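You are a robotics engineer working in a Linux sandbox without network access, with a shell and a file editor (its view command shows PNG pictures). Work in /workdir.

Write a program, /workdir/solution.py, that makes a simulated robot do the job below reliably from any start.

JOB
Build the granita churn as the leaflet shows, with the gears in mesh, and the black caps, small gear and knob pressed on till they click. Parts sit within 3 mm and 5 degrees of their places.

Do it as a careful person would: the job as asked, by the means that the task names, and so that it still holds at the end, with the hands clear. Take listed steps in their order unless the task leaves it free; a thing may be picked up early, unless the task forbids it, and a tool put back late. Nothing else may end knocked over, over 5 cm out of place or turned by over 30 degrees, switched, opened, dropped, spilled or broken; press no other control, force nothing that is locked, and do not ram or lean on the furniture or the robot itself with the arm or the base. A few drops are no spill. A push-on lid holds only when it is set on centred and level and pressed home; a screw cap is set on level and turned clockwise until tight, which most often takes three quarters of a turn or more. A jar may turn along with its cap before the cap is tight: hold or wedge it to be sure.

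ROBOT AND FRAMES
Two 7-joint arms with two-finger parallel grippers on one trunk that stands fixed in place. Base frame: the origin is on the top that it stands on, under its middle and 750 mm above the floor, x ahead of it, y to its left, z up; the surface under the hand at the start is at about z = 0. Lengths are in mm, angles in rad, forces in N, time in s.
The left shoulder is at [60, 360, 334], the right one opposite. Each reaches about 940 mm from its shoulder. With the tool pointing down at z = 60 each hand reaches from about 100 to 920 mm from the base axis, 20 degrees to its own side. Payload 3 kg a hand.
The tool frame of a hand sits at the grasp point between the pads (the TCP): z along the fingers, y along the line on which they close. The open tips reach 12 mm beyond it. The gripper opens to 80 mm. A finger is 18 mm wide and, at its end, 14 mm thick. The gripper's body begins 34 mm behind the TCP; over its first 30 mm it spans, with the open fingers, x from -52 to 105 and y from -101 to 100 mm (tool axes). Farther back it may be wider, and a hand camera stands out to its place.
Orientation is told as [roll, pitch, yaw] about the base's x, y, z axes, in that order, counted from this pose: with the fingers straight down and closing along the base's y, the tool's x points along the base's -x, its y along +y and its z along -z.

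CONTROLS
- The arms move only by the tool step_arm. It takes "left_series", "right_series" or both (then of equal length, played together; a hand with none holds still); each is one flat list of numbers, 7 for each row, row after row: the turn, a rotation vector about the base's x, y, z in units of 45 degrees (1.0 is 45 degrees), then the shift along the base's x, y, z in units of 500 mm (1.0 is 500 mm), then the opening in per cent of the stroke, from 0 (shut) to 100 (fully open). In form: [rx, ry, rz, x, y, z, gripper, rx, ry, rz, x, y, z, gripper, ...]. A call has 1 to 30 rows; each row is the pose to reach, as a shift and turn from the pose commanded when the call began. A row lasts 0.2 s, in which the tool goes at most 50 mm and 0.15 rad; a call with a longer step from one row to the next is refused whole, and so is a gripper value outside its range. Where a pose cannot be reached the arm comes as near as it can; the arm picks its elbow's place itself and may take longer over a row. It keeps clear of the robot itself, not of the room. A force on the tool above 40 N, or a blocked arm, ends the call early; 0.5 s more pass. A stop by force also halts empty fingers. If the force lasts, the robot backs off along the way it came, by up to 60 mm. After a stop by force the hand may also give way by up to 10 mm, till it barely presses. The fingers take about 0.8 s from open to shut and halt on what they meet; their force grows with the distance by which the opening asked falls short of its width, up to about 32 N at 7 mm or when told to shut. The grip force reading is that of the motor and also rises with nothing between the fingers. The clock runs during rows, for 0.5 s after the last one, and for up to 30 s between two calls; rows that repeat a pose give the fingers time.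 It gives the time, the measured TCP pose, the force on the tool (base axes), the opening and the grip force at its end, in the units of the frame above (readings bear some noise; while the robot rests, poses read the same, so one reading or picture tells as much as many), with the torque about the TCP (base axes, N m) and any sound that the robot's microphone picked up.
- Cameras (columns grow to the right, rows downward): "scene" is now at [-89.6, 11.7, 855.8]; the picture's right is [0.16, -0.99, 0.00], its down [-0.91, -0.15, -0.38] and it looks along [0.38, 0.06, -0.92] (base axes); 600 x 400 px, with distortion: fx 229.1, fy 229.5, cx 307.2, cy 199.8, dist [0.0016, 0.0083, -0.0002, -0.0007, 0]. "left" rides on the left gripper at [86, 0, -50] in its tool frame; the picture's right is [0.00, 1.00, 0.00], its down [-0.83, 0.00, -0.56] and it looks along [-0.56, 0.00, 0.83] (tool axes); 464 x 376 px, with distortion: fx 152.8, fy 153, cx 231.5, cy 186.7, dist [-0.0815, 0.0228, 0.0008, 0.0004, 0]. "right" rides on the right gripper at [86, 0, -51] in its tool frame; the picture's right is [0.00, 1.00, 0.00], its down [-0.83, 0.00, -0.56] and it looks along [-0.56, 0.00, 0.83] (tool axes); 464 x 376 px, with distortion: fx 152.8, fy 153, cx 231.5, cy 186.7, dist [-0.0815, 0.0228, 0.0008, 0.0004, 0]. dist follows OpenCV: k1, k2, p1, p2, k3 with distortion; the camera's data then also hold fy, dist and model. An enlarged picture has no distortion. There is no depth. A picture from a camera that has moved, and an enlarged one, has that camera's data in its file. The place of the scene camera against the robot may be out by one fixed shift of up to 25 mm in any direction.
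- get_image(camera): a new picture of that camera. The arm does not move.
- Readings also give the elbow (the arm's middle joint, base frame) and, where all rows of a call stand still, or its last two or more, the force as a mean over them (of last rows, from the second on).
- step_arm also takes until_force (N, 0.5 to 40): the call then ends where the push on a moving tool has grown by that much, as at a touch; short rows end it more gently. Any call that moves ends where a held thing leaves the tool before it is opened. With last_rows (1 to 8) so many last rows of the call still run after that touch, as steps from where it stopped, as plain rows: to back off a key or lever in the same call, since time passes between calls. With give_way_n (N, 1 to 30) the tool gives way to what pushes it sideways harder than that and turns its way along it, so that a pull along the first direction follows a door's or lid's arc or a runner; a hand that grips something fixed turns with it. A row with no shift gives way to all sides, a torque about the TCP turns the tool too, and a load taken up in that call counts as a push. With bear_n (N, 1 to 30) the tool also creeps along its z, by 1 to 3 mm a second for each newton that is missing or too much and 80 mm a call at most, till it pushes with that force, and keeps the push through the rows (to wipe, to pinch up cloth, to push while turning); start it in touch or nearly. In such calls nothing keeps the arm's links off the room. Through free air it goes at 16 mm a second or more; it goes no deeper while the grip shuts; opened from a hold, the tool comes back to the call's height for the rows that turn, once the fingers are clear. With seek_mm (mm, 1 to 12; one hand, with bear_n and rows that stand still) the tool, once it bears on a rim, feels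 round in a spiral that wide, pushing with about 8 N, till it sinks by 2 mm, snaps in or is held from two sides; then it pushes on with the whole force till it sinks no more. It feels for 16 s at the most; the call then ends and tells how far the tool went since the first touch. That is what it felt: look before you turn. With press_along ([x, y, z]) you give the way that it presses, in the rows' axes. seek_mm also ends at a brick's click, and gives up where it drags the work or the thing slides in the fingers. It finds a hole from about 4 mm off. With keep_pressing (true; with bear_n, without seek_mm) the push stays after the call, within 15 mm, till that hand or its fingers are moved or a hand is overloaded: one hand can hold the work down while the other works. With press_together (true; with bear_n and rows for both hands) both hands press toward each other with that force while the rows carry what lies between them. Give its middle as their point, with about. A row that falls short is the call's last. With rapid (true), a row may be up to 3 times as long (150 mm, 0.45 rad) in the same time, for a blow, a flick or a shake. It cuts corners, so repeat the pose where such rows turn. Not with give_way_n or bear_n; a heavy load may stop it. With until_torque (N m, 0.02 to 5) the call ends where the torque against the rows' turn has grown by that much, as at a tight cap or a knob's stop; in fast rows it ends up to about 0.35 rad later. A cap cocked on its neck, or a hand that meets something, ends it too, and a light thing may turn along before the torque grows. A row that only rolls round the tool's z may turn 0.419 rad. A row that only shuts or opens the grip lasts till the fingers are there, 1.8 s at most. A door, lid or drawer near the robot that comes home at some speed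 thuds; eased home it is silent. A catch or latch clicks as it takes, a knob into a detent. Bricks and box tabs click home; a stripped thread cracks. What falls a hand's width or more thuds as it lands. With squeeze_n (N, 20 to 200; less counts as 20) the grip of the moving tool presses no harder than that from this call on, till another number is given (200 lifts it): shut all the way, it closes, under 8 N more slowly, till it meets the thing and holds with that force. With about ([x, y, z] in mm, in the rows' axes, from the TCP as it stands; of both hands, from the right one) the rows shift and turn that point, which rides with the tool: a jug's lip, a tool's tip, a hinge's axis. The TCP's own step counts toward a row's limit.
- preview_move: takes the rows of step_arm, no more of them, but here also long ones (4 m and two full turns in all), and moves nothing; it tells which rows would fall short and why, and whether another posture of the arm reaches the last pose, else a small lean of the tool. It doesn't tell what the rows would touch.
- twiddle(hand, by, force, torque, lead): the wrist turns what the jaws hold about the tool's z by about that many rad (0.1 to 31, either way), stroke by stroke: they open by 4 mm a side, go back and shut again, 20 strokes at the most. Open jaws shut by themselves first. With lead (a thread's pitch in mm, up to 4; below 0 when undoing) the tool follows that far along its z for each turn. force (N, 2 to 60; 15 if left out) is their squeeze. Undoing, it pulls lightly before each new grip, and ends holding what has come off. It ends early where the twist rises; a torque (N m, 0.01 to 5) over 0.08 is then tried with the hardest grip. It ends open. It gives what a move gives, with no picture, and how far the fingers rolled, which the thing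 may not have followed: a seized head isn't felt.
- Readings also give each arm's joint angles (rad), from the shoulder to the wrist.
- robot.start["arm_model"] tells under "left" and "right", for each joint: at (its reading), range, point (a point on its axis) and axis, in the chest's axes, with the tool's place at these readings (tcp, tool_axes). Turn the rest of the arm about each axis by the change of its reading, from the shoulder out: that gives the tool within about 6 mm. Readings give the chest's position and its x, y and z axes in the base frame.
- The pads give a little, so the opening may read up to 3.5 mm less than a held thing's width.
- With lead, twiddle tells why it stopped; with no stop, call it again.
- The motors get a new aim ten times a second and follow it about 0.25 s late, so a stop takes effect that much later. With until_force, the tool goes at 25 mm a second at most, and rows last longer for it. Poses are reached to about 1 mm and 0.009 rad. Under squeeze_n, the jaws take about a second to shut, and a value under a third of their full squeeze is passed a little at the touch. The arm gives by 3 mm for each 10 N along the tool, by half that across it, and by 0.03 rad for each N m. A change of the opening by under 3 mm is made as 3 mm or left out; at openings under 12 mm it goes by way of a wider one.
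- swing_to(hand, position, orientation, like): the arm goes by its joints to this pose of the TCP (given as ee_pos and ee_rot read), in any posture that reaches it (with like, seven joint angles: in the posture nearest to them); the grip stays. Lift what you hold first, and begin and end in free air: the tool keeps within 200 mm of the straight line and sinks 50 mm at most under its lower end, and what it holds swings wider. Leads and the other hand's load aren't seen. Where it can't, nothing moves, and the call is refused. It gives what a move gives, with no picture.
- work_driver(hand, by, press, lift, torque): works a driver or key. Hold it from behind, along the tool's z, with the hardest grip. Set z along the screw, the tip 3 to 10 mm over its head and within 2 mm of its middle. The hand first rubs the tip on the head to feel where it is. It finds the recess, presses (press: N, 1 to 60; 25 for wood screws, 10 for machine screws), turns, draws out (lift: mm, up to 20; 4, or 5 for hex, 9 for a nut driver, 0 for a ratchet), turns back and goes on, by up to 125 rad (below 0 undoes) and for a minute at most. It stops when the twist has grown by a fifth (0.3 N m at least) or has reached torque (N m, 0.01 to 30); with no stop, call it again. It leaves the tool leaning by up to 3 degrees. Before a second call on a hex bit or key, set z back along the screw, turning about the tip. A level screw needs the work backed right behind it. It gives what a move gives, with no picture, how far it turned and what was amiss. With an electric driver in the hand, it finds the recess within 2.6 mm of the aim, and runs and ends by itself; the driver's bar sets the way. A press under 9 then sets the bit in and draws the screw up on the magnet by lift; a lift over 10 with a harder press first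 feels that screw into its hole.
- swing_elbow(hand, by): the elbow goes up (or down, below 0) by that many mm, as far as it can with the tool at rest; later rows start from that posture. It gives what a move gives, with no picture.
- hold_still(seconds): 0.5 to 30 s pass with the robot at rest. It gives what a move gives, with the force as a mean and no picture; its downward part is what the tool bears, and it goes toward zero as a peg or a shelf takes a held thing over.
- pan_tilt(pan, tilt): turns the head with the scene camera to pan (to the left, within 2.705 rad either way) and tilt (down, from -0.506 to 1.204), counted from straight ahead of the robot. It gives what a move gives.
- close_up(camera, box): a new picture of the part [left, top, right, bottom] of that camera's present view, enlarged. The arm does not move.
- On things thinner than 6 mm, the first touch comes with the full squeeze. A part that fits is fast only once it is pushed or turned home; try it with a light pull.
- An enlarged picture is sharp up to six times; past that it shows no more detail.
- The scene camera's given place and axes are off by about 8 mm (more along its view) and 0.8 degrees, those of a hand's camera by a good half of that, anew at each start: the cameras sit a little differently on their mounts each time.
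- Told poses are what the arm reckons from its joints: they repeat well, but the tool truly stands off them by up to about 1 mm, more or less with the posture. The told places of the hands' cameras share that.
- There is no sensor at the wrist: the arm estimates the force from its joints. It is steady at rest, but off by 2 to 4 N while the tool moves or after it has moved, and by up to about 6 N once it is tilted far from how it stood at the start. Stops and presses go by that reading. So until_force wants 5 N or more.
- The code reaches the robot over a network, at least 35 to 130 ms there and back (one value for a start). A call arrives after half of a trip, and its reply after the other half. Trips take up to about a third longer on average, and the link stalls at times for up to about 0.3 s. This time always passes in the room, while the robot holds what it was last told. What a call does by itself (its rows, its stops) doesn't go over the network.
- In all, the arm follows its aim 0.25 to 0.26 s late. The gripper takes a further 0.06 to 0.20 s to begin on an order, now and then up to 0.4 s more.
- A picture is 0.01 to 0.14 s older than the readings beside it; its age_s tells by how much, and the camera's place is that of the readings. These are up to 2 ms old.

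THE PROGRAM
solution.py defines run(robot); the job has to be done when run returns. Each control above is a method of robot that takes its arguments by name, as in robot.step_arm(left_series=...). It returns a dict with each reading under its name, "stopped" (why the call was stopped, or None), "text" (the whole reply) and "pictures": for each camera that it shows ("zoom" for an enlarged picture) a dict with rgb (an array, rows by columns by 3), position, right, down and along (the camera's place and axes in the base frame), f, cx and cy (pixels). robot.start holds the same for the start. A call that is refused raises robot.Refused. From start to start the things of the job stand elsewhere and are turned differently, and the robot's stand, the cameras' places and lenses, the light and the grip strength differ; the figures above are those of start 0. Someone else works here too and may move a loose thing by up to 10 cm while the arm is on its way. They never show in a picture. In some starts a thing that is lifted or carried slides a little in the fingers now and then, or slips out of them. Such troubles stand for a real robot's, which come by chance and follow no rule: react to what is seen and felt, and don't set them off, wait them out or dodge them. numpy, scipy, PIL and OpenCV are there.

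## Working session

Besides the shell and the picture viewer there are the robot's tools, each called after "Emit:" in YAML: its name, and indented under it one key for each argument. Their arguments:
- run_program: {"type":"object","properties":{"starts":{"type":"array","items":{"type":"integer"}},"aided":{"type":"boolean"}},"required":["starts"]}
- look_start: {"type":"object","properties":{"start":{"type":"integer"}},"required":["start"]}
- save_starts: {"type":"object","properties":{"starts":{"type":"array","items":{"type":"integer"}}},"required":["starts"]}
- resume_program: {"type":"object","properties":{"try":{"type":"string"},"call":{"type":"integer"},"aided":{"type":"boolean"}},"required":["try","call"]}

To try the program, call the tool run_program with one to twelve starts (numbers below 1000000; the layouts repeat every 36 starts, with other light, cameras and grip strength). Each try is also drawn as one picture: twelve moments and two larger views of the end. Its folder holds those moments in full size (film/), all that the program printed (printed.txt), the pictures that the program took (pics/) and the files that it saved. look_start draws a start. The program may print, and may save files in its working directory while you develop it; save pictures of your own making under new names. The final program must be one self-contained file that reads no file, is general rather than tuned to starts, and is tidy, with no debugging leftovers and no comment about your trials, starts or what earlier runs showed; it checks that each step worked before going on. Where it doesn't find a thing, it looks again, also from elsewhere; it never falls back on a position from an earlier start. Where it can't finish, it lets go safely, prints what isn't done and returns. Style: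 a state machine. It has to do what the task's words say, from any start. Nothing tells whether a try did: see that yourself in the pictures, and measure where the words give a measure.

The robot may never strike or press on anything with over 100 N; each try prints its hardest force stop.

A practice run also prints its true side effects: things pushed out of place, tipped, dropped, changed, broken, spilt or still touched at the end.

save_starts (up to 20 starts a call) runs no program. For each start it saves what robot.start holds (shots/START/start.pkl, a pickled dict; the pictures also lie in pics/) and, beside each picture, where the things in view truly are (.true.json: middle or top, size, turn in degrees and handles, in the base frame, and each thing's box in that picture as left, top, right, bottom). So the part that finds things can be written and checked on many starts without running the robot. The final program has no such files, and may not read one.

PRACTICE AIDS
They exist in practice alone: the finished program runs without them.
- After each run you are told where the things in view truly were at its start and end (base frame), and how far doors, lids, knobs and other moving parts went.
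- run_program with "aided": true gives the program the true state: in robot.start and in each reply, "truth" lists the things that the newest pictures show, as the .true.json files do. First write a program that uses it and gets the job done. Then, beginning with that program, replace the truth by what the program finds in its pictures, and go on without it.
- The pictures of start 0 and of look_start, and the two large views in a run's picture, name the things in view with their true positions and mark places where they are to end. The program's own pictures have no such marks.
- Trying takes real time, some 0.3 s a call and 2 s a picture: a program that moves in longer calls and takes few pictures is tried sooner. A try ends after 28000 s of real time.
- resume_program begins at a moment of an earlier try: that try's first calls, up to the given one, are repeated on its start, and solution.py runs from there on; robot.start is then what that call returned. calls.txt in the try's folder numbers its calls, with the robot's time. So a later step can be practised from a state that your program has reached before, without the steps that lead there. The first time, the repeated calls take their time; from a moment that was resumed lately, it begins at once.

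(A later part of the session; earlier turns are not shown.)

```bash
cd /workdir && cat src/a_geom.py src/b_shape.py src/c_parts.py
```

```text
"""Builds the granita churn of the leaflet with a two-armed robot.

The program is a state machine (class Churn, at the end of the file). It rests on
  - shapes of the parts and of the hand, which serve both for seeing and for keeping clear,
  - an edge fitter that finds a shape's pose in calibrated pictures,
  - a survey that maps the bench and proposes where each part lies,
  - an arm model that chooses postures and ways between them.
Lengths are in mm, angles in rad; a pose is a 4 x 4 matrix.
"""
import collections
import functools
import itertools

import cv2
import numpy as np
from scipy import ndimage
from scipy.sparse.csgraph import dijkstra
from scipy.spatial import ConvexHull, cKDTree
from scipy.spatial.transform import Rotation

# ---------------------------------------------------------------- poses

PI = np.pi
X, Y, Z = np.eye(3)
POINTING_DOWN = np.diag([-1.0, 1.0, -1.0, 1.0])


def shift(x=0.0, y=0.0, z=0.0):
    pose = np.eye(4)
    pose[:3, 3] = x, y, z
    return pose


def turn(rotvec):
    pose = np.eye(4)
    pose[:3, :3] = cv2.Rodrigues(np.asarray(rotvec, float))[0]
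    return pose


def standing(x, y, z=0.0, yaw=0.0):
    return shift(x, y, z) @ turn(Z * yaw)


def inverse(pose):
    back = np.eye(4)
    back[:3, :3] = pose[:3, :3].T
    back[:3, 3] = -pose[:3, :3].T @ pose[:3, 3]
    return back


def carry(pose, points):
    return np.asarray(points, float) @ pose[:3, :3].T + pose[:3, 3]


def tool_at(x, y, z, heading=0.0, lean=0.0):
    """A tool pose; the camera looks along `heading`, and a positive `lean` lifts the camera's side."""
    return standing(x, y, z, heading) @ turn(Y * lean) @ POINTING_DOWN


def origin(pose):
    return pose[:3, 3].copy()


def yaw_of(pose):
    return np.arctan2(pose[1, 0], pose[0, 0])


def tilt_of(pose):
    return np.arccos(np.clip(pose[2, 2], -1, 1))


def wrap(angle, period=2 * PI):
    return (angle + period / 2) % period - period / 2


def norm(vectors):
    return np.linalg.norm(vectors, axis=-1)


def unit(vectors):
    return vectors / np.maximum(norm(vectors), 1e-9)[..., None]


def rotvec_between(start, end):
    """The turn, about the base's axes, that takes one pose's axes to the other's."""
    return Rotation.from_matrix(end[:3, :3] @ start[:3, :3].T).as_rotvec()


def nudged(pose, step):
    """The pose shifted by step[:3] and turned by step[3:], both in its own axes."""
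    return pose @ shift(*step[:3]) @ turn(step[3:])


def raised(pose, height):
    return shift(z=height) @ pose


def circle(count, phase=0.0):
    angles = phase + np.arange(count) * 2 * PI / count
    return np.stack([np.cos(angles), np.sin(angles), np.zeros(count)], 1)


# ---------------------------------------------------------------- shapes

class Shape:
    """A rigid thing: rods and rings give its edges in a picture, convex solids give its bulk.

    Its `paint` holds for the solids that are added before bare() is called.
    """

    def __init__(self, paint=None):
        self.rods, self.rings, self.solids = [], [], []
        self.paint, self.painted = paint, np.inf

    def bare(self):
        self.painted = len(self.solids)

    def moved(self, pose):
        """The same shape, told in another frame."""
        shape, axes = Shape(self.paint), pose[:3, :3]
        shape.painted = self.painted
        shape.rods = [(carry(pose, a), carry(pose, b), *radii) for a, b, *radii in self.rods]
        shape.rings = [(carry(pose, centre), radius, axes @ own) for centre, radius, own in self.rings]
        shape.solids = [(normals @ axes.T, offsets + normals @ axes.T @ origin(pose)) for normals, offsets in self.solids]
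        return shape

    def rod(self, a, b, radius_a=0.0, radius_b=None):
        """A cone's two outlines; with no radius, a crease."""
        self.rods.append((np.array(a, float), np.array(b, float), radius_a,
                          radius_a if radius_b is None else radius_b))

    def path(self, corners):
        for a, b in zip(corners, corners[1:]):
            self.rod(a, b)

    def ring(self, centre, radius):
        self.rings.append((np.array(centre, float), radius, np.eye(3)))

    def block(self, low, high, pose=np.eye(4)):
        normals = np.vstack([np.eye(3), -np.eye(3)]) @ pose[:3, :3].T
        offsets = np.r_[np.maximum(low, high), -np.minimum(low, high)]
        self.solids.append((normals, offsets + normals @ origin(pose)))

    def hull(self, corners):
        planes = np.unique(ConvexHull(corners).equations.round(5), axis=0)
        self.solids.append((planes[:, :3], -planes[:, 3]))

    def rounded_block(self, low, high, radius):
        """A block with rounded edges, and its outline."""
        low, high = np.minimum(low, high) + radius, np.maximum(low, high) - radius
        corners = np.array(list(itertools.product(*zip(low, high))))
        for a, b in itertools.combinations(corners, 2):
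            if np.count_nonzero(a != b) == 1:
                self.rod(a, b, radius)
        normals = unit(np.array([n for n in itertools.product((-1.0, 0, 1), repeat=3) if any(n)]))
        self.solids.append((normals, (normals @ corners.T).max(1) + 0.92 * radius))

    def cone(self, x, y, radius_a, z_a, radius_b, z_b):
        around = circle(20)
        normals = np.vstack([unit(around * (z_b - z_a) + Z * (radius_a - radius_b)), Z, -Z])
        rim = np.array([x, y, z_a]) + around * radius_a * 0.987
        self.solids.append((normals, np.r_[(normals[:-2] * rim).sum(1), z_b, -z_a]))

    def turned(self, profile, x=0.0, y=0.0, plain=()):
        """A body of revolution from (radius, z) pairs, bottom first; `plain` pairs show no crease."""
        for index, (radius, z) in enumerate(profile):
            if index not in plain:
                self.ring((x, y, z), radius)
        for (radius_a, z_a), (radius_b, z_b) in zip(profile, profile[1:]):
            if z_b > z_a:
                self.rod((x, y, z_a), (x, y, z_b), radius_a, radius_b)
                self.cone(x, y, radius_a, z_a, radius_b, z_b)

    def edges(self, eye, spacing):
        """Points on the edges as seen from `eye`, hidden or not, and the edges' directions."""
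        points, directions = [np.zeros((0, 3))], [np.zeros((0, 3))]
        for a, b, radius_a, radius_b in self.rods:
            length = np.linalg.norm(b - a)
            lines = [(a, b)] if radius_a == radius_b == 0 else outlines(a, b, radius_a, radius_b, eye)
            count = max(1, round(length / spacing))
            for start, end in lines:
                points.append(start + np.outer((np.arange(count) + 0.5) / count, end - start))
                directions.append(np.tile(unit(end - start), (count, 1)))
        for centre, radius, axes in self.rings:
            around = circle(max(8, round(2 * PI * radius / spacing)), 0.1) @ axes.T
            points.append(centre + radius * around)
            directions.append(np.cross(axes[:, 2], around))
        return np.vstack(points), np.vstack(directions)

    def hits(self, points, eye, margin):
        """For each solid, grown by `margin`: the share of the way from `eye` to each point at which it is met."""
        rays, shares = points - eye, []
        for normals, offsets in self.solids:
            speed = normals @ rays.T
            when = (offsets + margin - normals @ eye)[:, None] / np.where(np.abs(speed) < 1e-9, 1e-9, speed)
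            enter = np.where(speed < 0, when, 0).max(0)
            leave = np.where(speed >= 0, when, np.inf).min(0)
            shares.append(np.where((0 < enter) & (enter < leave), enter, np.inf))
        return np.array(shares).reshape(len(self.solids), len(points))

    def hides(self, points, eye, margin=-0.15):
        return (self.hits(points, eye, margin) < 1).any(0)

    def shows_paint(self, points, eye):
        """Whether the line of sight through each point first meets a painted solid."""
        shares = self.hits(points, eye, 0.0)
        return np.isfinite(shares.min(0)) & (shares.argmin(0) < self.painted)

    def skin(self):
        """Points all over the shape's surface, a few millimetres apart."""
        eyes = 1e4 * np.vstack([np.eye(3), -np.eye(3)]) + 1.0
        outline = np.vstack([self.edges(eye, 3.0)[0] for eye in eyes[:2]])
        low, high = outline.min(0), outline.max(0)
        points = [outline]
        for axis, eye in zip(itertools.cycle(range(3)), eyes):
            spans = [[low[i]] if i == axis else np.arange(low[i] + 1, high[i], 5.0) for i in range(3)]
            grid = np.stack(np.meshgrid(*spans), -1).reshape(-1, 3)
            share = self.hits(grid, eye, 0.0).min(0)
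            met = np.isfinite(share)
            points.append(eye + (grid[met] - eye) * share[met, None])
        return thinned(np.vstack(points), 3.0)

    def distance(self, points):
        """A lower bound of each point's distance from the shape; below 0 inside it."""
        return np.min([(points @ normals.T - offsets).max(-1) for normals, offsets in self.solids], 0)


def thinned(points, cell):
    return points[np.unique(np.round(points / cell).astype(int), axis=0, return_index=True)[1]]


def as_balls(points, radius):
    return np.c_[points, np.full(len(points), radius)]


def outlines(a, b, radius_a, radius_b, eye):
    """The two lines along which a cone is seen edge-on."""
    length = np.linalg.norm(b - a)
    axis = (b - a) / length
    height = (eye - a) @ axis
    across = eye - a - height * axis
    cosine = (radius_a + (radius_b - radius_a) * height / length) / max(np.linalg.norm(across), 1e-9)
    if abs(cosine) >= 1:
        return []
    across = unit(across)
    sideways = np.cross(axis, across) * np.sqrt(1 - cosine ** 2)
    return [(a + radius_a * out, b + radius_b * out)
            for out in (across * cosine + sideways, across * cosine - sideways)]


# ---------------------------------------------------------------- the kit and the hand
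# Each part's frame has its origin in the middle of its foot, with z up as it is built in.

ANY = (-999, 999)
# Hue (degrees), saturation and lightness are counted against the bench's wood (see View.colours);
# `tint` is the way in which View.tones change at an edge, from whatever lies around to this paint.
Paint = collections.namedtuple('Paint', 'hue saturation lightness tint')
TEAL = Paint((197, 222), (0.25, 9), ANY, (0, -1, -0.2))
BLUE = Paint((222, 255), (0.45, 9), ANY, (0, -0.5, -1))
YELLOW = Paint((72, 95), (0.85, 9), ANY, (0.3, 0, 1))
ORANGE = Paint((42, 71), (0.85, 9), ANY, (0, 1, 0.3))
RED = Paint((5, 42), (0.55, 9), ANY, (0, 1, 0))
BLACK = Paint(ANY, (-1, 0.42), (-9, -0.4), (-1, 0, 0))
WHITE = Paint(ANY, (-1, 0.22), (-0.1, 9), None)
GREY = Paint(ANY, (-1, 0.3), ANY, None)
WOOD = Paint((50, 78), (0.38, 0.76), ANY, None)

QUARTERS = [turn(Z * k * PI / 2) for k in range(4)]

POST_X, AXLE_X, CRANK_RADIUS = 85.0, 36.9, 15.8
FLOOR_Z, SLOT_Y, BRIDGE_Z, BRIDGE_THICKNESS, GEAR_THICKNESS = 12.0, 56.2, 140.5, 9.0, 12.0
CRANK_TO_TOOTH = np.radians(1.8)


def stand_shape():
    """The posts lie along x; the yellow badge faces -y."""
    shape = Shape(TEAL)
    for pose in QUARTERS:
        for rim in ([(74, -68, 85), (74, 68, 85)], [(66.9, -67, 85), (66.9, 67, 85)]):
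            shape.path(carry(pose, rim))
        shape.rod(*carry(pose, [(70, 70, 2), (70, 70, 83)]), 4.0)
        shape.block((66.9, -72, 0), (74, 72, 85), pose)
    shape.block((-67, -67, 0), (67, 67, FLOOR_Z))
    for side in (1, -1):
        shape.rounded_block((side * 72, -11.7, 46), (side * 95.3, 11.7, 83.4), 2.0)
    shape.bare()
    for pose in QUARTERS:
        shape.block((34, 34, 0), (66.9, 66.9, 84), pose)
    for side in (1, -1):
        shape.turned([(6.5, 84), (6.5, BRIDGE_Z), (4, BRIDGE_Z), (4, 161), (2.8, 163)], side * POST_X, plain=(0, 3))
    return shape


def pack_shape():
    shape = Shape(BLUE)
    shape.rounded_block((-33.05, -10.05, 0), (33.05, 10.05, 94.1), 3.0)
    return shape


def can_shape():
    shape = Shape(GREY)
    for z, radius in ((0, 42), (105, 42), (105, 39.9)):
        shape.ring((0, 0, z), radius)
    shape.rod((0, 0, 0), (0, 0, 105), 42)
    shape.cone(0, 0, 42, 0, 42, 3)
    for angle in np.arange(18) * PI / 9:
        shape.block((39.9, -7.2, 0), (41.3, 7.2, 105), turn(Z * angle))
    return shape


def paddle_shape():
    shape = Shape(GREY)
    shape.turned([(5, 77.7), (5, 134.6), (4, 134.6), (4, 147.2), (2.8, 149)], plain=(0, 3))
    shape.cone(0, 0, 5, 0, 5, 77.7)
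    for pose in QUARTERS:
        shape.block((0, -1.5, 0), (37.3, 1.5, 77.7), pose)
        for y in (1.5, -1.5):
            shape.path(carry(pose, [(6, y, 77.7), (37.3, y, 77.7), (37.3, y, 4)]))
            shape.path(carry(pose, [(6, y, 0), (34, y, 0)]))
    return shape


def lid_shape():
    shape = Shape(WHITE)
    shape.turned([(44, 7), (44, 10.3), (14, 10.3), (14, 27)])
    shape.ring((0, 0, 27), 5.6)
    shape.ring((0, 0, 0), 37)
    shape.cone(0, 0, 37, 0, 39.3, 7)
    return shape


def bridge_shape():
    """The axle of the large gear stands on +x."""
    shape, top = Shape(TEAL), BRIDGE_THICKNESS
    shape.rounded_block((-99.2, -15.05, 0), (99.2, 15.05, top - 0.2), 0.0)
    shape.bare()
    for x, radius in ((0, 5.8), (POST_X, 4.5), (-POST_X, 4.5)):
        shape.ring((x, 0, top - 0.2), radius)
    shape.turned([(8.05, top - 0.2), (8.05, top + 0.9), (4, top + 0.9), (4, 23.5), (2.8, 25.3)], AXLE_X, plain=(0, 3))
    return shape


def cap_shape():
    shape = Shape(BLACK)
    shape.turned([(10, 0), (10, 16), (8, 18)])
    return shape


def add_teeth(shape, count, root, tip, half, phase=0.0):
    for angle in phase + np.arange(count) * 2 * PI / count:
        pose, top = turn(Z * angle), GEAR_THICKNESS - 0.9
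        shape.path(carry(pose, [(tip, 0, 0.9), (tip, 0, top)]))
        for side in (1, -1):
            shape.path(carry(pose, [(root + 0.5, side * half, top), (tip, side * 0.3, top)]))
        flank = [(root - 1, half), (root + 0.5, half), (tip, 0.3)]
        shape.hull(carry(pose, [(x, side * y, z) for x, y in flank for side in (1, -1) for z in (0.9, top)]))


def small_gear_shape():
    """A tooth points along x."""
    shape = Shape(ORANGE)
    shape.turned([(9.65, 0), (9.65, GEAR_THICKNESS)], plain=(0, 1))
    shape.turned([(8.5, GEAR_THICKNESS), (8.5, 20.5), (7, 22)], plain=(0,))
    add_teeth(shape, 12, 9.65, 13.7, 1.4)
    return shape


def large_gear_shape():
    """The crank pin stands on +x."""
    shape = Shape(YELLOW)
    shape.turned([(21.65, 0), (21.65, GEAR_THICKNESS)], plain=(0,))
    shape.ring((0, 0, GEAR_THICKNESS), 4.4)
    add_teeth(shape, 24, 21.65, 25.7, 1.1, CRANK_TO_TOOTH)
    shape.bare()
    shape.turned([(3, GEAR_THICKNESS), (3, 24), (2, 25.6)], CRANK_RADIUS, plain=(1,))
    return shape


def knob_shape():
    """The bore is in the narrow end, at the origin."""
    shape = Shape(RED)
    shape.turned([(8.5, 0), (8.4, 14.5), (9.5, 28.5), (6.2, 33)], plain=(1, 2))
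    return shape


def trunk_shape(shoulders):
    """The camera's mast and the arms' feet."""
    shape = Shape()
    shape.turned([(45, 0), (45, 85)])
    shape.rounded_block((-92, -27, 83), (74, 27, 107), 0.0)
    shape.rod((0, 0, 105), (-140, 0, 800), 16)
    for x, y, _ in shoulders:
        shape.turned([(73, 0), (60, 140), (62, 260)], x, y)
        shape.rounded_block((x - 150, y - 92, 0), (x - 12, y + 92, 25), 0.0)
        shape.rounded_block((x - 140, y - 72, 25), (x - 20, y + 72, 80), 0.0)
    return shape


@functools.cache
def hand_shape(gap):
    """The gripper with its camera, in the tool's frame."""
    shape = Shape()
    for side in (1, -1):
        for sections in ([(9, 0, 14.5, 11.7), (9.5, 0, 17, -7)],
                         [(9.5, 8, 17, -7), (10.5, 10, 26, -25), (10.5, 10, 26.5, -36)]):
            shape.hull([(x, side * (gap / 2 + y), z) for half, inner, outer, z in sections
                        for x in (half, -half) for y in (inner, outer)])
    body = [(14, 92, -34.5), (19, 101, -50), (20, 104, -101), (32, 35, -101)]
    shape.hull([(a * x, b * y, z) for x, y, z in body for a in (1, -1) for b in (1, -1)])
    shape.block((-52, -17, -88), (-20, 17, -44))
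    for half, section in ((16, [(92, -47), (109, -72), (90, -86), (73, -61)]),
                          (12, [(25, -102), (25, -88), (82, -66), (85, -80)])):
        shape.hull([(x, y, z) for x, z in section for y in (half, -half)])
    shape.cone(0, 0, 48, -240, 46, -101)
    return shape


@functools.cache
def hand_corners(gap):
    """The points of the gripper that can come nearest to the bench."""
    corners = [(x, side * (gap / 2 + y), 11.7) for x in (9, -9) for y in (0, 14.5) for side in (1, -1)]
    corners += [(x, y, z) for x, half, z in ((14, 92, -34.5), (-14, 92, -34.5), (19, 101, -50), (-19, 101, -50),
                                             (-52, 17, -44), (-52, 17, -88), (92, 16, -47), (109, 16, -72))
                for y in (half, -half)]
    return np.vstack([corners, circle(12) * 47 - Z * 101])
```

```bash
cd /workdir && cat src/e_arm.py
```

```text
# ---------------------------------------------------------------- the arms' geometry

UPPER_ARM, FOREARM, WRIST = np.array([82.5, 0, 316]), np.array([-82.5, 0, 384]), np.array([-88.0, 0, 207])
MAST_BALLS = np.array([(21 - 0.2 * z, 0, z, 22) for z in range(120, 800, 30)] + [(-110, 0, 850, 80)], float)
# Balls (x, y, z, radius) around each link of the right arm, in that link's frame.
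LINK_BALLS = [np.array(balls, float) for balls in (
    [(0, 0, 110, 62), (0, 0, 190, 62), (30, 0, 265, 62), (82.5, 50, 316, 62), (82.5, -50, 316, 62)],
    [(-70, 0, 60, 62), (-82.5, 0, 130, 60), (-82.5, 0, 195, 58)],
    [(0, 55, -130, 45), (0, 75, -65, 42), (0, 60, 0, 60)],
    [(0, 0, 0, 56), (-88, 0, -35, 50), (-88, 0, 20, 50), (-88, 0, 75, 48)],
    [(0, y, -68, 40) for y in (-70, -25, 25, 70)] + [(90, 0, -68, 26), (-40, 0, -65, 28),
                                                     (0, 45, -12, 26), (0, -45, -12, 26), (0, 0, -10, 24)])]
UPPER_BALLS, HAND_BALLS = len(LINK_BALLS[0]), len(LINK_BALLS[-1])


def about_z(angles):
    cos, sin, zero = np.cos(angles), np.sin(angles), np.zeros_like(angles)
    return np.stack([cos, -sin, zero, sin, cos, zero, zero, zero, zero + 1], -1).reshape(zero.shape + (3, 3))


def about_y(angles):
    cos, sin, zero = np.cos(angles), np.sin(angles), np.zeros_like(angles)
    return np.stack([cos, zero, sin, zero, zero + 1, zero, -sin, zero, cos], -1).reshape(zero.shape + (3, 3))


def ball_gaps(balls, others):
    """The least gap between each set of `balls` and the `others`."""
    apart = norm(balls[..., None, :3] - others[:, :3]) - balls[..., None, 3] - others[:, 3]
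    return apart.min((-2, -1))


class Arm:
    """Kinematics of one arm; the left one is the mirror image of the right."""

    def __init__(self, model, chest):
        self.side = np.sign(model['axis'][0][2])
        self.signs = np.where(np.arange(7) % 2, 1.0, self.side)
        self.shoulder = np.add(model['point'][0], chest)
        self.limits = np.array(model['range'])
        x, y, top = self.shoulder
        self.column = np.array([(x, y, z, 66) for z in np.arange(40, top - 30, 50)]
                               + [(x, y, top, 90), (x - 80, y, 45, 85)])
        self.fence = np.vstack([(x, y, z) + circle(90) * min(104, 88 + z / 3) for z in range(5, 200, 8)])

    def links(self, joints):
        """The (origin, axes) of the upper arm, elbow, forearm, wrist and tool."""
        q = np.moveaxis(np.asarray(joints, float) * self.signs, -1, 0)
        upper = about_z(q[0]) @ about_y(q[1]) @ about_z(q[2])
        lower = upper @ about_y(q[3])
        fore = lower @ about_z(q[4])
        hand = fore @ about_y(q[5])
        elbow = self.shoulder + upper @ UPPER_ARM
        wrist = elbow + lower @ FOREARM
        return [(self.shoulder + 0 * elbow, upper), (elbow, lower), (wrist, fore), (wrist, hand),
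                (wrist + hand @ WRIST, hand @ about_z(q[6]))]

    def tool(self, joints):
        pose = np.eye(4)
        pose[:3, 3], pose[:3, :3] = self.links(joints)[-1]
        return pose

    def balls(self, joints, load=np.zeros((0, 4))):
        """Balls around the moving links, and around the `load` (tool frame), for each posture."""
        sets = []
        mirrored = [balls * (1, self.side, 1, 1) for balls in LINK_BALLS]
        for (place, axes), balls in zip(self.links(joints), mirrored[:-1] + [np.vstack([load, mirrored[-1]])]):
            centres = place[..., None, :] + balls[:, :3] @ np.swapaxes(axes, -1, -2)
            sets.append(np.concatenate([centres, np.broadcast_to(balls[:, 3:], centres.shape[:-1] + (1,))], -1))
        return np.concatenate(sets, -2)

    def postures(self, pose, count=200):
        """The ways to reach a pose with the elbow more or less up, out of `count` angles of the last joint."""
        last = np.linspace(*self.limits[6], count + 2)[1:-1] * self.side
        hand = pose[:3, :3] @ about_z(-last)
        wrist = origin(pose) - self.shoulder - hand @ WRIST
        in_hand = np.einsum('nji,nj->ni', hand, wrist)
        a, b = norm(UPPER_ARM), norm(FOREARM)
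        branches = []
        with np.errstate(invalid='ignore'):
            bend = (np.arccos(((wrist ** 2).sum(1) - a * a - b * b) / (2 * a * b))
                    + np.arctan2(UPPER_ARM[0], UPPER_ARM[2]) - np.arctan2(FOREARM[0], FOREARM[2]))
            in_lower = about_y(-bend) @ UPPER_ARM + FOREARM
            spread = np.arccos(in_lower[:, 2] / np.hypot(in_hand[:, 0], in_hand[:, 2]))
            for flip in (1, -1):
                nod = wrap(flip * spread - np.arctan2(in_hand[:, 0], in_hand[:, 2]) - 1.3) + 1.3
                in_fore = np.einsum('nij,nj->ni', about_y(nod), in_hand)
                twist = wrap(np.arctan2(0 * bend, in_lower[:, 0]) - np.arctan2(in_fore[:, 1], in_fore[:, 0]))
                upper = hand @ about_y(-nod) @ about_z(-twist) @ about_y(-bend)
                for lean in (1, -1):
                    branches.append(np.stack([np.arctan2(lean * upper[:, 1, 2], lean * upper[:, 0, 2]),
                                              lean * np.arccos(np.clip(upper[:, 2, 2], -1, 1)),
                                              np.arctan2(lean * upper[:, 2, 1], -lean * upper[:, 2, 0]),
                                              bend, twist, nod, last], 1))
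            joints = np.vstack(branches) * self.signs
            return joints[(self.slack(joints) > 0.03).all(1) & (np.abs(joints[:, 2]) < 1.4)]

    def slack(self, joints):
        """How far each joint is from its stops; a stretched elbow counts as at a stop."""
        low = np.where(np.arange(7) == 3, 0.62, self.limits[:, 0])
        return np.minimum(joints - low, self.limits[:, 1] - joints)


class Room:
    """What an arm has to keep clear of: small balls on things, the bench, the walls and the rest of the robot."""

    def __init__(self, things, walls, trunk, robot_balls):
        self.things = np.vstack([things, as_balls(trunk.skin, 4.0)])
        self.walls, self.trunk, self.robot_balls = np.array(walls), trunk, robot_balls
        self.tree = cKDTree(self.things[:, :3], balanced_tree=False)

    def around_hand(self, pose, gap):
        """The room left around the gripper; the fingertips may come close to the bench."""
        corners = carry(pose, hand_corners(round(gap)))
        if corners[:8, 2].min() < 0.8:
            return -1.0
        room = min(30.0, corners[8:, 2].min(), (self.walls - corners[:, :2]).min())
        near = self.things[self.tree.query_ball_point(carry(pose, Z * -55), 150)]
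        local = carry(inverse(pose), near[:, :3])
        close = (np.abs(local[:, 0] - 28) < 115) & (local[:, 2] < 42)
        return (hand_shape(round(gap)).distance(local[close]) - near[close, 3]).min(initial=room)

    def around_points(self, points):
        apart, index = self.tree.query(points, eps=0.08, distance_upper_bound=130)
        return apart - self.things[np.minimum(index, len(self.things) - 1), 3]

    def around_arm(self, arm, joints, load=np.zeros((0, 4)), with_hand=True):
        """The room left around the arm in each posture."""
        balls = arm.balls(joints, load)
        tested = balls if with_hand else balls[..., :-HAND_BALLS - len(load), :]
        room = np.min([self.around_points(tested[..., :3]), tested[..., 2], (self.walls - tested[..., :2]).min(-1)], 0)
        return np.min([(room - tested[..., 3]).min(-1), ball_gaps(balls, self.robot_balls),
                       ball_gaps(balls[..., UPPER_BALLS + 1:, :], arm.column) + 8], 0)

    def around_trunk(self, points):
        return self.trunk.distance(points).min()

    def best_posture(self, arm, poses, bound=np.inf):
        """The cost of the best way through `poses`, and its posture at the first; None if none is within `bound`."""
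        chain = []
        for pose in reversed(poses):
            options = arm.postures(pose)
            if not len(options):
                return None
            chain.insert(0, options[norm(chain[0][:, None] - options).argmin(1)] if chain else options)
        joints = np.stack(chain, 1)
        joints = joints[np.abs(np.diff(joints, axis=1)).max((1, 2), initial=0) < 0.9]
        cost = (joints ** 2 @ (0.04, 0, 0.5, 0, 0.15, 0, 0)).max(1)
        cost += 6 * np.maximum(0.25 - arm.slack(joints), 0).sum(2).max(1)
        order = cost.argsort()[:min(40, (cost < bound).sum())]
        if not len(order):
            return None
        room = self.around_arm(arm, joints[order], with_hand=False).min(1)
        cost = np.where(room > 12, cost[order] + np.maximum(60 - room, 0) / 25, np.inf)
        return (cost.min(), joints[order[cost.argmin()], 0]) if cost.min() < bound else None

    def waypoints(self, arm, start, goal, load):
        """Clear postures scattered around the straight way between two, with the hand hardly more tilted."""
        dice, count = np.random.default_rng(0), 1500
        shares = np.clip(dice.uniform(-0.3, 1.3, (count, 1)), 0, 1)
        scatter = dice.normal(size=(count, 7)) * dice.uniform(0.08, 0.6, (count, 1))
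        scatter[:, 5] = 0.3 * scatter[:, 5] - scatter[:, 1] - scatter[:, 3]
        joints = np.vstack([start, goal, start + shares * (goal - start) + scatter * (1, 0.8, 0.6, 0.8, 0.4, 1, 1)])
        tilts = np.arccos(-arm.links(joints)[-1][1][:, 2, 2].clip(-1, 1))
        joints = joints[2:][(tilts[2:] < tilts[:2].max() + 0.45) & (arm.slack(joints[2:]) > 0.08).all(1)]
        return joints[self.around_arm(arm, joints, load) > 35][:130]

    def routes(self, arm, start, goal, load):
        """Yields clear ways between two postures as lists of postures, the shorter ones first."""
        ends = self.around_arm(arm, np.array([start, goal]), load)

        @functools.cache
        def clear(a, b):
            joints = np.linspace(nodes[a], nodes[b], 2 + int(np.abs(nodes[b] - nodes[a]).max() / 0.04))
            needed = np.min([np.full(len(joints), 25.0)] + [room - 4 + 25 * np.abs(joints - end)[:, :6].max(1)
                                                            for end, room in zip((start, goal), ends)], 0)
            return (self.around_arm(arm, joints, load) > needed).all()

        nodes = np.array([start, goal])
        if clear(0, 1):
            yield [goal]
        nodes = np.vstack([nodes, self.waypoints(arm, start, goal, load)])
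        lengths = norm((nodes[:, None] - nodes) * (1, 1, 0.7, 0.8, 0.5, 0.5, 0.3)) + 0.3
        lengths[0, 1] = np.inf
        for _ in range(900):
            before, way = dijkstra(lengths, indices=0, return_predecessors=True)[1], [1]
            while way[0] > 0:
                way.insert(0, before[way[0]])
            if way[0] < 0:
                return
            legs = list(zip(way, way[1:]))
            blocked = next((leg for leg in legs[:1] + legs[:0:-1] if not clear(*sorted(leg))), None)
            if blocked is None:
                yield list(nodes[way[1:]])
            lengths[blocked or legs[0]] = np.inf
```

```bash
cd /workdir && cat src/f_hand.py src/g_kit.py
```

```text
# ---------------------------------------------------------------- driving the hands

class Trouble(Exception):
    """A step did not go as planned; the state machine decides what to do about it."""


class NoWay(Trouble):
    """An arm found no clear way to where it should go."""


class Lost(Trouble):
    """A part is not where it should be."""


class Hand:
    """One arm with its gripper and camera."""

    STROKE = 80.0

    def __init__(self, robot, name):
        self.robot, self.name, self.reading = robot, name, robot.start
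        self.arm = Arm(robot.start['arm_model'][name], robot.start['chest position'])
        self.lens = robot.start['pictures'][name]
        self.mounts = [inverse(self.pose) @ camera_pose(self.lens)]
        self.correction, self.aimed = np.eye(4), False
        self.opening = self.STROKE
        self.load = np.zeros((0, 4))
        self.clicks, self.wood = 0, None

    @property
    def pose(self):
        pose = shift(*self.reading[self.name + '_ee_pos'])
        pose[:3, :3] = Rotation.from_euler('xyz', self.reading[self.name + '_ee_rot']).as_matrix()
        return pose @ POINTING_DOWN

    @property
    def joints(self):
        return np.array(self.reading[self.name + '_joint angles'])

    @property
    def gap(self):
        return self.reading[self.name + '_finger_gap']

    @property
    def force(self):
        return np.array(self.reading[self.name + '_force'])

    @property
    def mount(self):
        """Where the camera is told to sit on the tool, averaged over the readings."""
        mount = shift(*np.median([origin(pose) for pose in self.mounts], 0))
        mount[:3, :3] = Rotation.from_matrix([pose[:3, :3] for pose in self.mounts]).mean().as_matrix()
        return mount

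    def note(self, reading):
        self.reading = reading
        self.clicks += any(word in str(reading.get('heard')) for word in ('snap', 'click'))
        return reading

    def series(self, steps):
        return {self.name + '_series': [float(value) for step in steps for value in (
            *np.divide(step[3:], PI / 4), *np.divide(step[:3], 500), 100 * self.opening / self.STROKE)]}

    def can_follow(self, poses):
        """Whether the robot itself finds the way through these poses in reach."""
        steps = [np.r_[origin(pose) - origin(self.pose), rotvec_between(self.pose, pose)] for pose in poses]
        return 'every row is in reach' in self.robot.preview_move(**self.series(steps))['text']

    def rows(self, steps, **options):
        """Plays steps (shift, turn) from the commanded pose; tells whether all of them were played."""
        reading = self.note(self.robot.step_arm(**self.series(steps), **options))
        if any('out of reach' in key for key in reading):
            raise Trouble(f'the {self.name} arm fell short of its pose')
        return not reading['stopped']

    def slide(self, way, turning=(0, 0, 0), pace=30.0, **options):
        """Moves the tool by `way` in a straight line, `pace` mm to a row; tells whether nothing stopped it."""
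        count = max(1, int(np.ceil(max(norm(way) / pace, norm(turning) / 0.11))))
        step = np.r_[way, turning] / count
        return all(self.rows(np.outer(np.arange(1, min(30, count - done) + 1), step), **options)
                   for done in range(0, count, 30))

    def move(self, pose, **options):
        if not self.slide(origin(pose) - origin(self.pose), rotvec_between(self.pose, pose), **options):
            raise Trouble(f'the {self.name} hand was stopped on its way')

    def align(self, pose, points):
        """Moves to a pose and takes up what the arm lags, till `points` (tool frame) are over their places."""
        for _ in range(4):
            self.move(pose)
            if norm((carry(pose, points) - carry(self.pose, points))[:, :2]).max() < 0.6:
                break

    def grip(self, opening, **options):
        self.opening = float(np.clip(opening, 0, self.STROKE))
        self.rows(np.zeros((1, 6)), **options)

    def wait(self, seconds=0.5):
        self.note(self.robot.hold_still(seconds=seconds))

    def travel(self, goal, room):
        """Goes by the joints to a posture, on a way that is clear of the room."""
        for _ in range(3):
            start = self.joints
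            for way in itertools.islice(room.routes(self.arm, start, goal, self.load), 4):
                try:
                    for begin, end in zip([start] + way, way):
                        count = int(np.ceil(np.abs(end - begin)[:6].max() / 1.0 + 1e-6))
                        for joints in np.linspace(begin, end, count + 1)[1:]:
                            self.swing(joints)
                    return
                except self.robot.Refused:
                    if np.abs(self.joints - start).max() > 0.05:
                        break
            else:
                break
        raise NoWay(f'the {self.name} arm found no clear way')

    def swing(self, joints):
        pose = self.arm.tool(joints)
        angles = Rotation.from_matrix((pose @ POINTING_DOWN)[:3, :3]).as_euler('xyz')
        reading = self.note(self.robot.swing_to(hand=self.name, position=origin(pose).tolist(),
                                                orientation=angles.tolist(), like=joints.tolist()))
        if reading['stopped']:
            raise Trouble(f'the {self.name} arm was stopped on its way: {reading["stopped"]}')

    def view(self, picture):
        told = camera_pose(picture)
        self.mounts = self.mounts[-40:] + [inverse(self.pose) @ told]
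        tool = told @ inverse(self.mount)
        view = View(picture, told @ self.correction, [(hand_shape(round(self.gap)), tool)], self.wood)
        view.hand, view.told, view.tool = self, told, tool
        return view

    def look_wide(self):
        return self.view(self.robot.get_image(camera=self.name)['pictures'][self.name])

    def look(self, box):
        box = [int(round(value)) for value in box]
        return self.view(self.robot.close_up(camera=self.name, box=box)['pictures']['zoom'])

    def look_at(self, points, margin):
        """An enlarged picture that takes in the points and `margin` mm around them."""
        lens = self.lens
        local = carry(inverse(self.pose @ self.mount @ self.correction), np.atleast_2d(points))
        depth = np.maximum(local[:, 2:], 30)
        flat = np.clip(local[:, :2] / depth, -1.6, 1.6)
        square = (flat ** 2).sum(1, keepdims=True)
        bulge = 1 + lens['dist'][0] * square + lens['dist'][1] * square ** 2
        pixels = (lens['cx'], lens['cy']) + lens['f'] * flat * bulge
        extra = lens['f'] * margin / depth * np.sqrt(1 + square)
        size = np.array(lens['rgb'].shape[1::-1])
        low, high = (pixels - extra).min(0), (pixels + extra).max(0)
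        half = size / 2 * np.clip(((high - low) / size).max(), 1 / 6, 1)
        middle = np.clip((low + high) / 2, half, size - half)
        return self.look(np.r_[middle - half, middle + half])


# ---------------------------------------------------------------- how the parts lie, are held and go together

CELL = 3.0
BENCH = np.stack(np.meshgrid(np.arange(-20, 790, CELL), np.arange(-1000, 790, CELL), indexing='ij'), -1)
PAD = np.array([(x, 0, z) for x in np.linspace(-9, 9, 19) for z in np.linspace(-7, 11.7, 19)])
LEANS = ((0.0, 0.0), (0.2, 0.5), (-0.2, 0.6), (0.4, 1.0), (-0.4, 1.2), (0.6, 1.8))

Grasp = collections.namedtuple('Grasp', 'pose width cost')


def pinches(width, tip, top, headings, leans=LEANS, x=0.0, y=0.0, cost=0.0, beyond=0.0):
    """Grasps with the fingertips at the height `tip`, and the pads, as far as they lie below `top`, around (x, y).

    That point lies `beyond` mm farther out toward the tips of a leaning hand.
    """
    grasps = []
    for heading, (lean, lean_cost) in itertools.product(headings, leans):
        pose = tool_at(0, 0, 0, heading, lean)
        pad = carry(pose, PAD)
        z = max(tip - pad[:, 2].min(), 3 - carry(pose, hand_corners(0)[8:])[:, 2].min())
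        touching = pad[pad[:, 2] + z < top]
        if len(touching) > 12:
            middle = touching.mean(0) + beyond * unit(pose[:3, 2] * (1, 1, 0))
            grasps.append(Grasp(shift(x - middle[0], y - middle[1], z) @ pose, width, cost + lean_cost))
    return grasps


def reaches(width, tip, top, headings):
    """Grasps with the hand leaning far over, for things that lie close to the robot."""
    leans = ((-0.55, 2.0), (0.8, 2.2), (0.92, 2.6), (-0.62, 2.8), (1.0, 3.0))
    return [grasp for beyond in (0, 3) for grasp in pinches(width, tip, top, headings, leans, cost=beyond / 3, beyond=beyond)]


def spins(period):
    """The turns after which a thing is the same again; a period of 0 stands for a round thing."""
    return np.arange(0, 2 * PI - 0.01, period or PI / 12)


class Rest:
    """A way in which a part lies on the bench; `pose` is the part's pose in a frame on the bench below it.

    It is looked for at the height `level`. It is the same again after a turn by `period`,
    and nearly the same after one by `alike`.
    """

    def __init__(self, shape, level, period, grasps, alike=None, pose=np.eye(4)):
        self.shape, self.level, self.pose = shape.moved(pose), level, pose
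        self.period, self.alike = period, alike or period
        self.grasps = sorted(grasps, key=lambda grasp: grasp.cost)
        self.radius = norm(self.shape.skin[:, :2]).max()

    def stencil(self):
        """Weights, a millimetre apart, that respond to the paint as it shows from straight above."""
        reach = np.arange(-np.ceil(self.radius) - 21, np.ceil(self.radius) + 22)
        points = np.stack(np.meshgrid(reach, reach, [0], indexing='ij'), -1).reshape(-1, 3)
        inside = np.concatenate([self.shape.shows_paint(chunk, Z * 1e5) for chunk in np.array_split(points, 20)])
        apart = ndimage.distance_transform_edt(~inside.reshape(len(reach), -1))
        inside, around = apart < 1.5, (apart > 6) & (apart < 20)
        return (inside / inside.sum() - 0.9 * around / around.sum()).astype(np.float32)

    def response(self, share, yaw):
        size = len(self.stencil)
        cells = 2 * int(size / CELL / 2) + 1
        warp = cv2.getRotationMatrix2D((size // 2, size // 2), np.degrees(yaw), 1 / CELL)
        warp[:, 2] += cells // 2 - size // 2
        weights = cv2.warpAffine(cv2.GaussianBlur(self.stencil, (0, 0), CELL / 2), warp, (cells, cells))
        return cv2.filter2D(share, -1, weights * CELL ** 2, borderType=cv2.BORDER_REPLICATE)


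# Built in, a part is the same again after a turn by `period`.
Kind = collections.namedtuple('Kind', 'name shape period rests')


def upright(name, shape, level, period, grasps, alike=None):
    return Kind(name, shape, period, [Rest(shape, level, period, grasps, alike)])


def knob_kind():
    """The knob lies on its side: a hand that leans one way takes it, and leans the other way to set it on."""
    shape, lying = knob_shape(), shift(-16.5, 0, 8.5) @ turn(Y * np.radians(88))
    grasps = (pinches(18, 1.4, 15.6, [0], ((PI / 4, 0.0), (0.65, 0.4), (0.92, 0.6)), x=2.5)
              + pinches(18, 1.4, 15.6, [0, PI], LEANS[:5], cost=1.0)
              + pinches(33, 1.4, 15.6, [PI / 2, -PI / 2], LEANS[:5], cost=1.8)
              + reaches(18, 1.4, 13, [0, PI]) + reaches(33, 1.4, 13, [PI / 2, -PI / 2]))
    return Kind('knob', shape, 0, [Rest(shape, 9, 2 * PI, grasps, PI, lying)])


STAND = upright('stand', stand_shape(), 80, PI, [])
PACK = upright('chiller pack', pack_shape(), 80, PI,
               pinches(20, 81.5, 92, [0]) + pinches(66, 81.5, 92, [PI / 2], cost=0.2)
               + [grasp for x in (20, -20) for grasp in pinches(20, 81.5, 92, [0], x=x, cost=1.2)]
               + reaches(20, 80, 92, [0]) + reaches(66, 80, 92, [PI / 2]))
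CAN = upright('can', can_shape(), 103, 0, pinches(3.6, 95.7, 105, [0, PI], y=40.6))
PADDLE = upright('paddle', paddle_shape(), 70, PI / 2, pinches(10, 110, 134, np.arange(4) * PI / 8))
LID = upright('lid', lid_shape(), 9, 0, pinches(27, 17, 27, [0]) + reaches(27, 15, 27, [0]))
BRIDGE = upright('bridge', bridge_shape(), 6, 2 * PI,
                 pinches(30, 1.4, 9, [0, PI]) + [grasp for x in (20, -20, -50) for grasp in pinches(
                     30, 1.4, 9, [0, PI], x=x, cost=abs(x) / 20)], PI)
CAP = upright('cap', cap_shape(), 12, 0, pinches(19, 4, 16, [0]) + reaches(19, 3, 16, [0]))
SMALL_GEAR = upright('small gear', small_gear_shape(), 10, PI / 6,
                     pinches(16.5, 13.2, 20.5, [0, PI / 12]) + reaches(16.5, 13, 20.5, [0, PI / 12]))
BETWEEN_TEETH = CRANK_TO_TOOTH + PI / 24 + spins(PI / 12)
LARGE_GEAR = upright('large gear', large_gear_shape(), 8, 2 * PI,
                     pinches(50.5, 1.6, 11, BETWEEN_TEETH) + reaches(50.5, 1.6, 11, BETWEEN_TEETH), PI / 12)
KNOB = knob_kind()

# The leaflet's steps. A part goes to the place `at` on its `base`, at the height `z` and the turn `yaw`
# in the stand's frame. It first meets something `lead` mm above that, and is pressed home with `push` N.
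Step = collections.namedtuple('Step', 'kind base at z yaw lead push clicks')
STEPS = (
    [Step(PACK, STAND, carry(pose, -Y * SLOT_Y)[:2], FLOOR_Z, yaw_of(pose), 73, 7, False) for pose in QUARTERS]
    + [Step(CAN, STAND, (0, 0), FLOOR_Z, 0, 94, 7, False),
       Step(PADDLE, CAN, (0, 0), 16, 0, 101, 7, False),
       Step(LID, PADDLE, (0, 0), 110, 0, 55, 12, False),
       Step(BRIDGE, STAND, (0, 0), BRIDGE_Z, 0, 25, 10, False)]
    + [Step(CAP, STAND, (side * POST_X, 0), 150, 0, 14, 22, True) for side in (1, -1)]
    + [Step(SMALL_GEAR, PADDLE, (0, 0), 150.5, np.radians(11.4), 15, 22, True),
       Step(LARGE_GEAR, BRIDGE, (AXLE_X, 0), 150.5, -PI / 2, 16, 7, False),
       Step(KNOB, LARGE_GEAR, (CRANK_RADIUS, 0), 162.5, 0, 14, 22, True)])


class Part:
    """A part of the kit. Its pose is told in the frame of its `holder`: the bench (None), a hand or the stand."""

    def __init__(self, kind, rest, spot):
        self.kind, self.shape = kind, kind.shape
        self.lay(rest, spot)

    def lay(self, rest, spot):
        self.rest, self.holder, self.local = rest, None, spot @ rest.pose

    def attach(self, holder, pose):
        self.holder, self.local = holder, inverse(holder.pose) @ pose

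    @property
    def pose(self):
        return self.local if self.holder is None else self.holder.pose @ self.local

    @property
    def spot(self):
        return self.pose @ inverse(self.rest.pose)

    @property
    def skin(self):
        return carry(self.pose, self.shape.skin)


# ---------------------------------------------------------------- choosing a grasp and the ways to and from it

# The poses of a way lead from free air down to the `end`-th of the poses that were on offer.
Way = collections.namedtuple('Way', 'cost poses posture end')
NEAR, RELEASE = 35.0, 9.0


def opening_for(grasp):
    return min(Hand.STROKE, grasp.width + 14)


def tightness(room):
    return 2.5 * np.exp(-room / 7) if room > 1.5 else np.inf


def on_bench(pose):
    return pose[2, 3] < FLOOR_Z - 2


def priced(room, targets, hold, gap):
    """The (cost, tool pose) pairs for holding a part at each of the `targets` (cost, pose)."""
    return [(cost + tightness(room.around_hand(pose @ hold, gap)), pose @ hold) for cost, pose in targets]


def best_way(room, arm, ends, gap, load, bound, rise=130.0):
    """The cheapest way down to one of the `ends` (cost, tool pose), with `load` (points) in the hand on part of it."""
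    best = None
    for index, (cost, end) in sorted(enumerate(ends), key=lambda each: each[1][0]):
        if cost >= bound:
            break
        trunk = np.array([(0, 0), arm.shoulder[:2], arm.shoulder[:2] * (1, -1)])
        outward = min(origin(end)[:2] - trunk, key=norm)
        for drift in (0, 70) if norm(outward) < 240 else (0,):
            near, hover = raised(end, NEAR), shift(*drift * unit(outward), rise) @ end
            found = room.best_posture(arm, [hover, near, end], bound - cost - drift / 300)
            passed = [shift(*(origin(hover) - origin(near)) * share) @ near for share in np.linspace(0, 1, 6)]
            if found and (norm(outward) >= 240 or all(
                    room.around_hand(pose, gap) > 1.5 and room.around_trunk(carry(pose, load)) > 5 for pose in passed)):
                bound = cost + drift / 300 + found[0]
                best = Way(bound, [hover, near, end], found[1], index)
    return best
```

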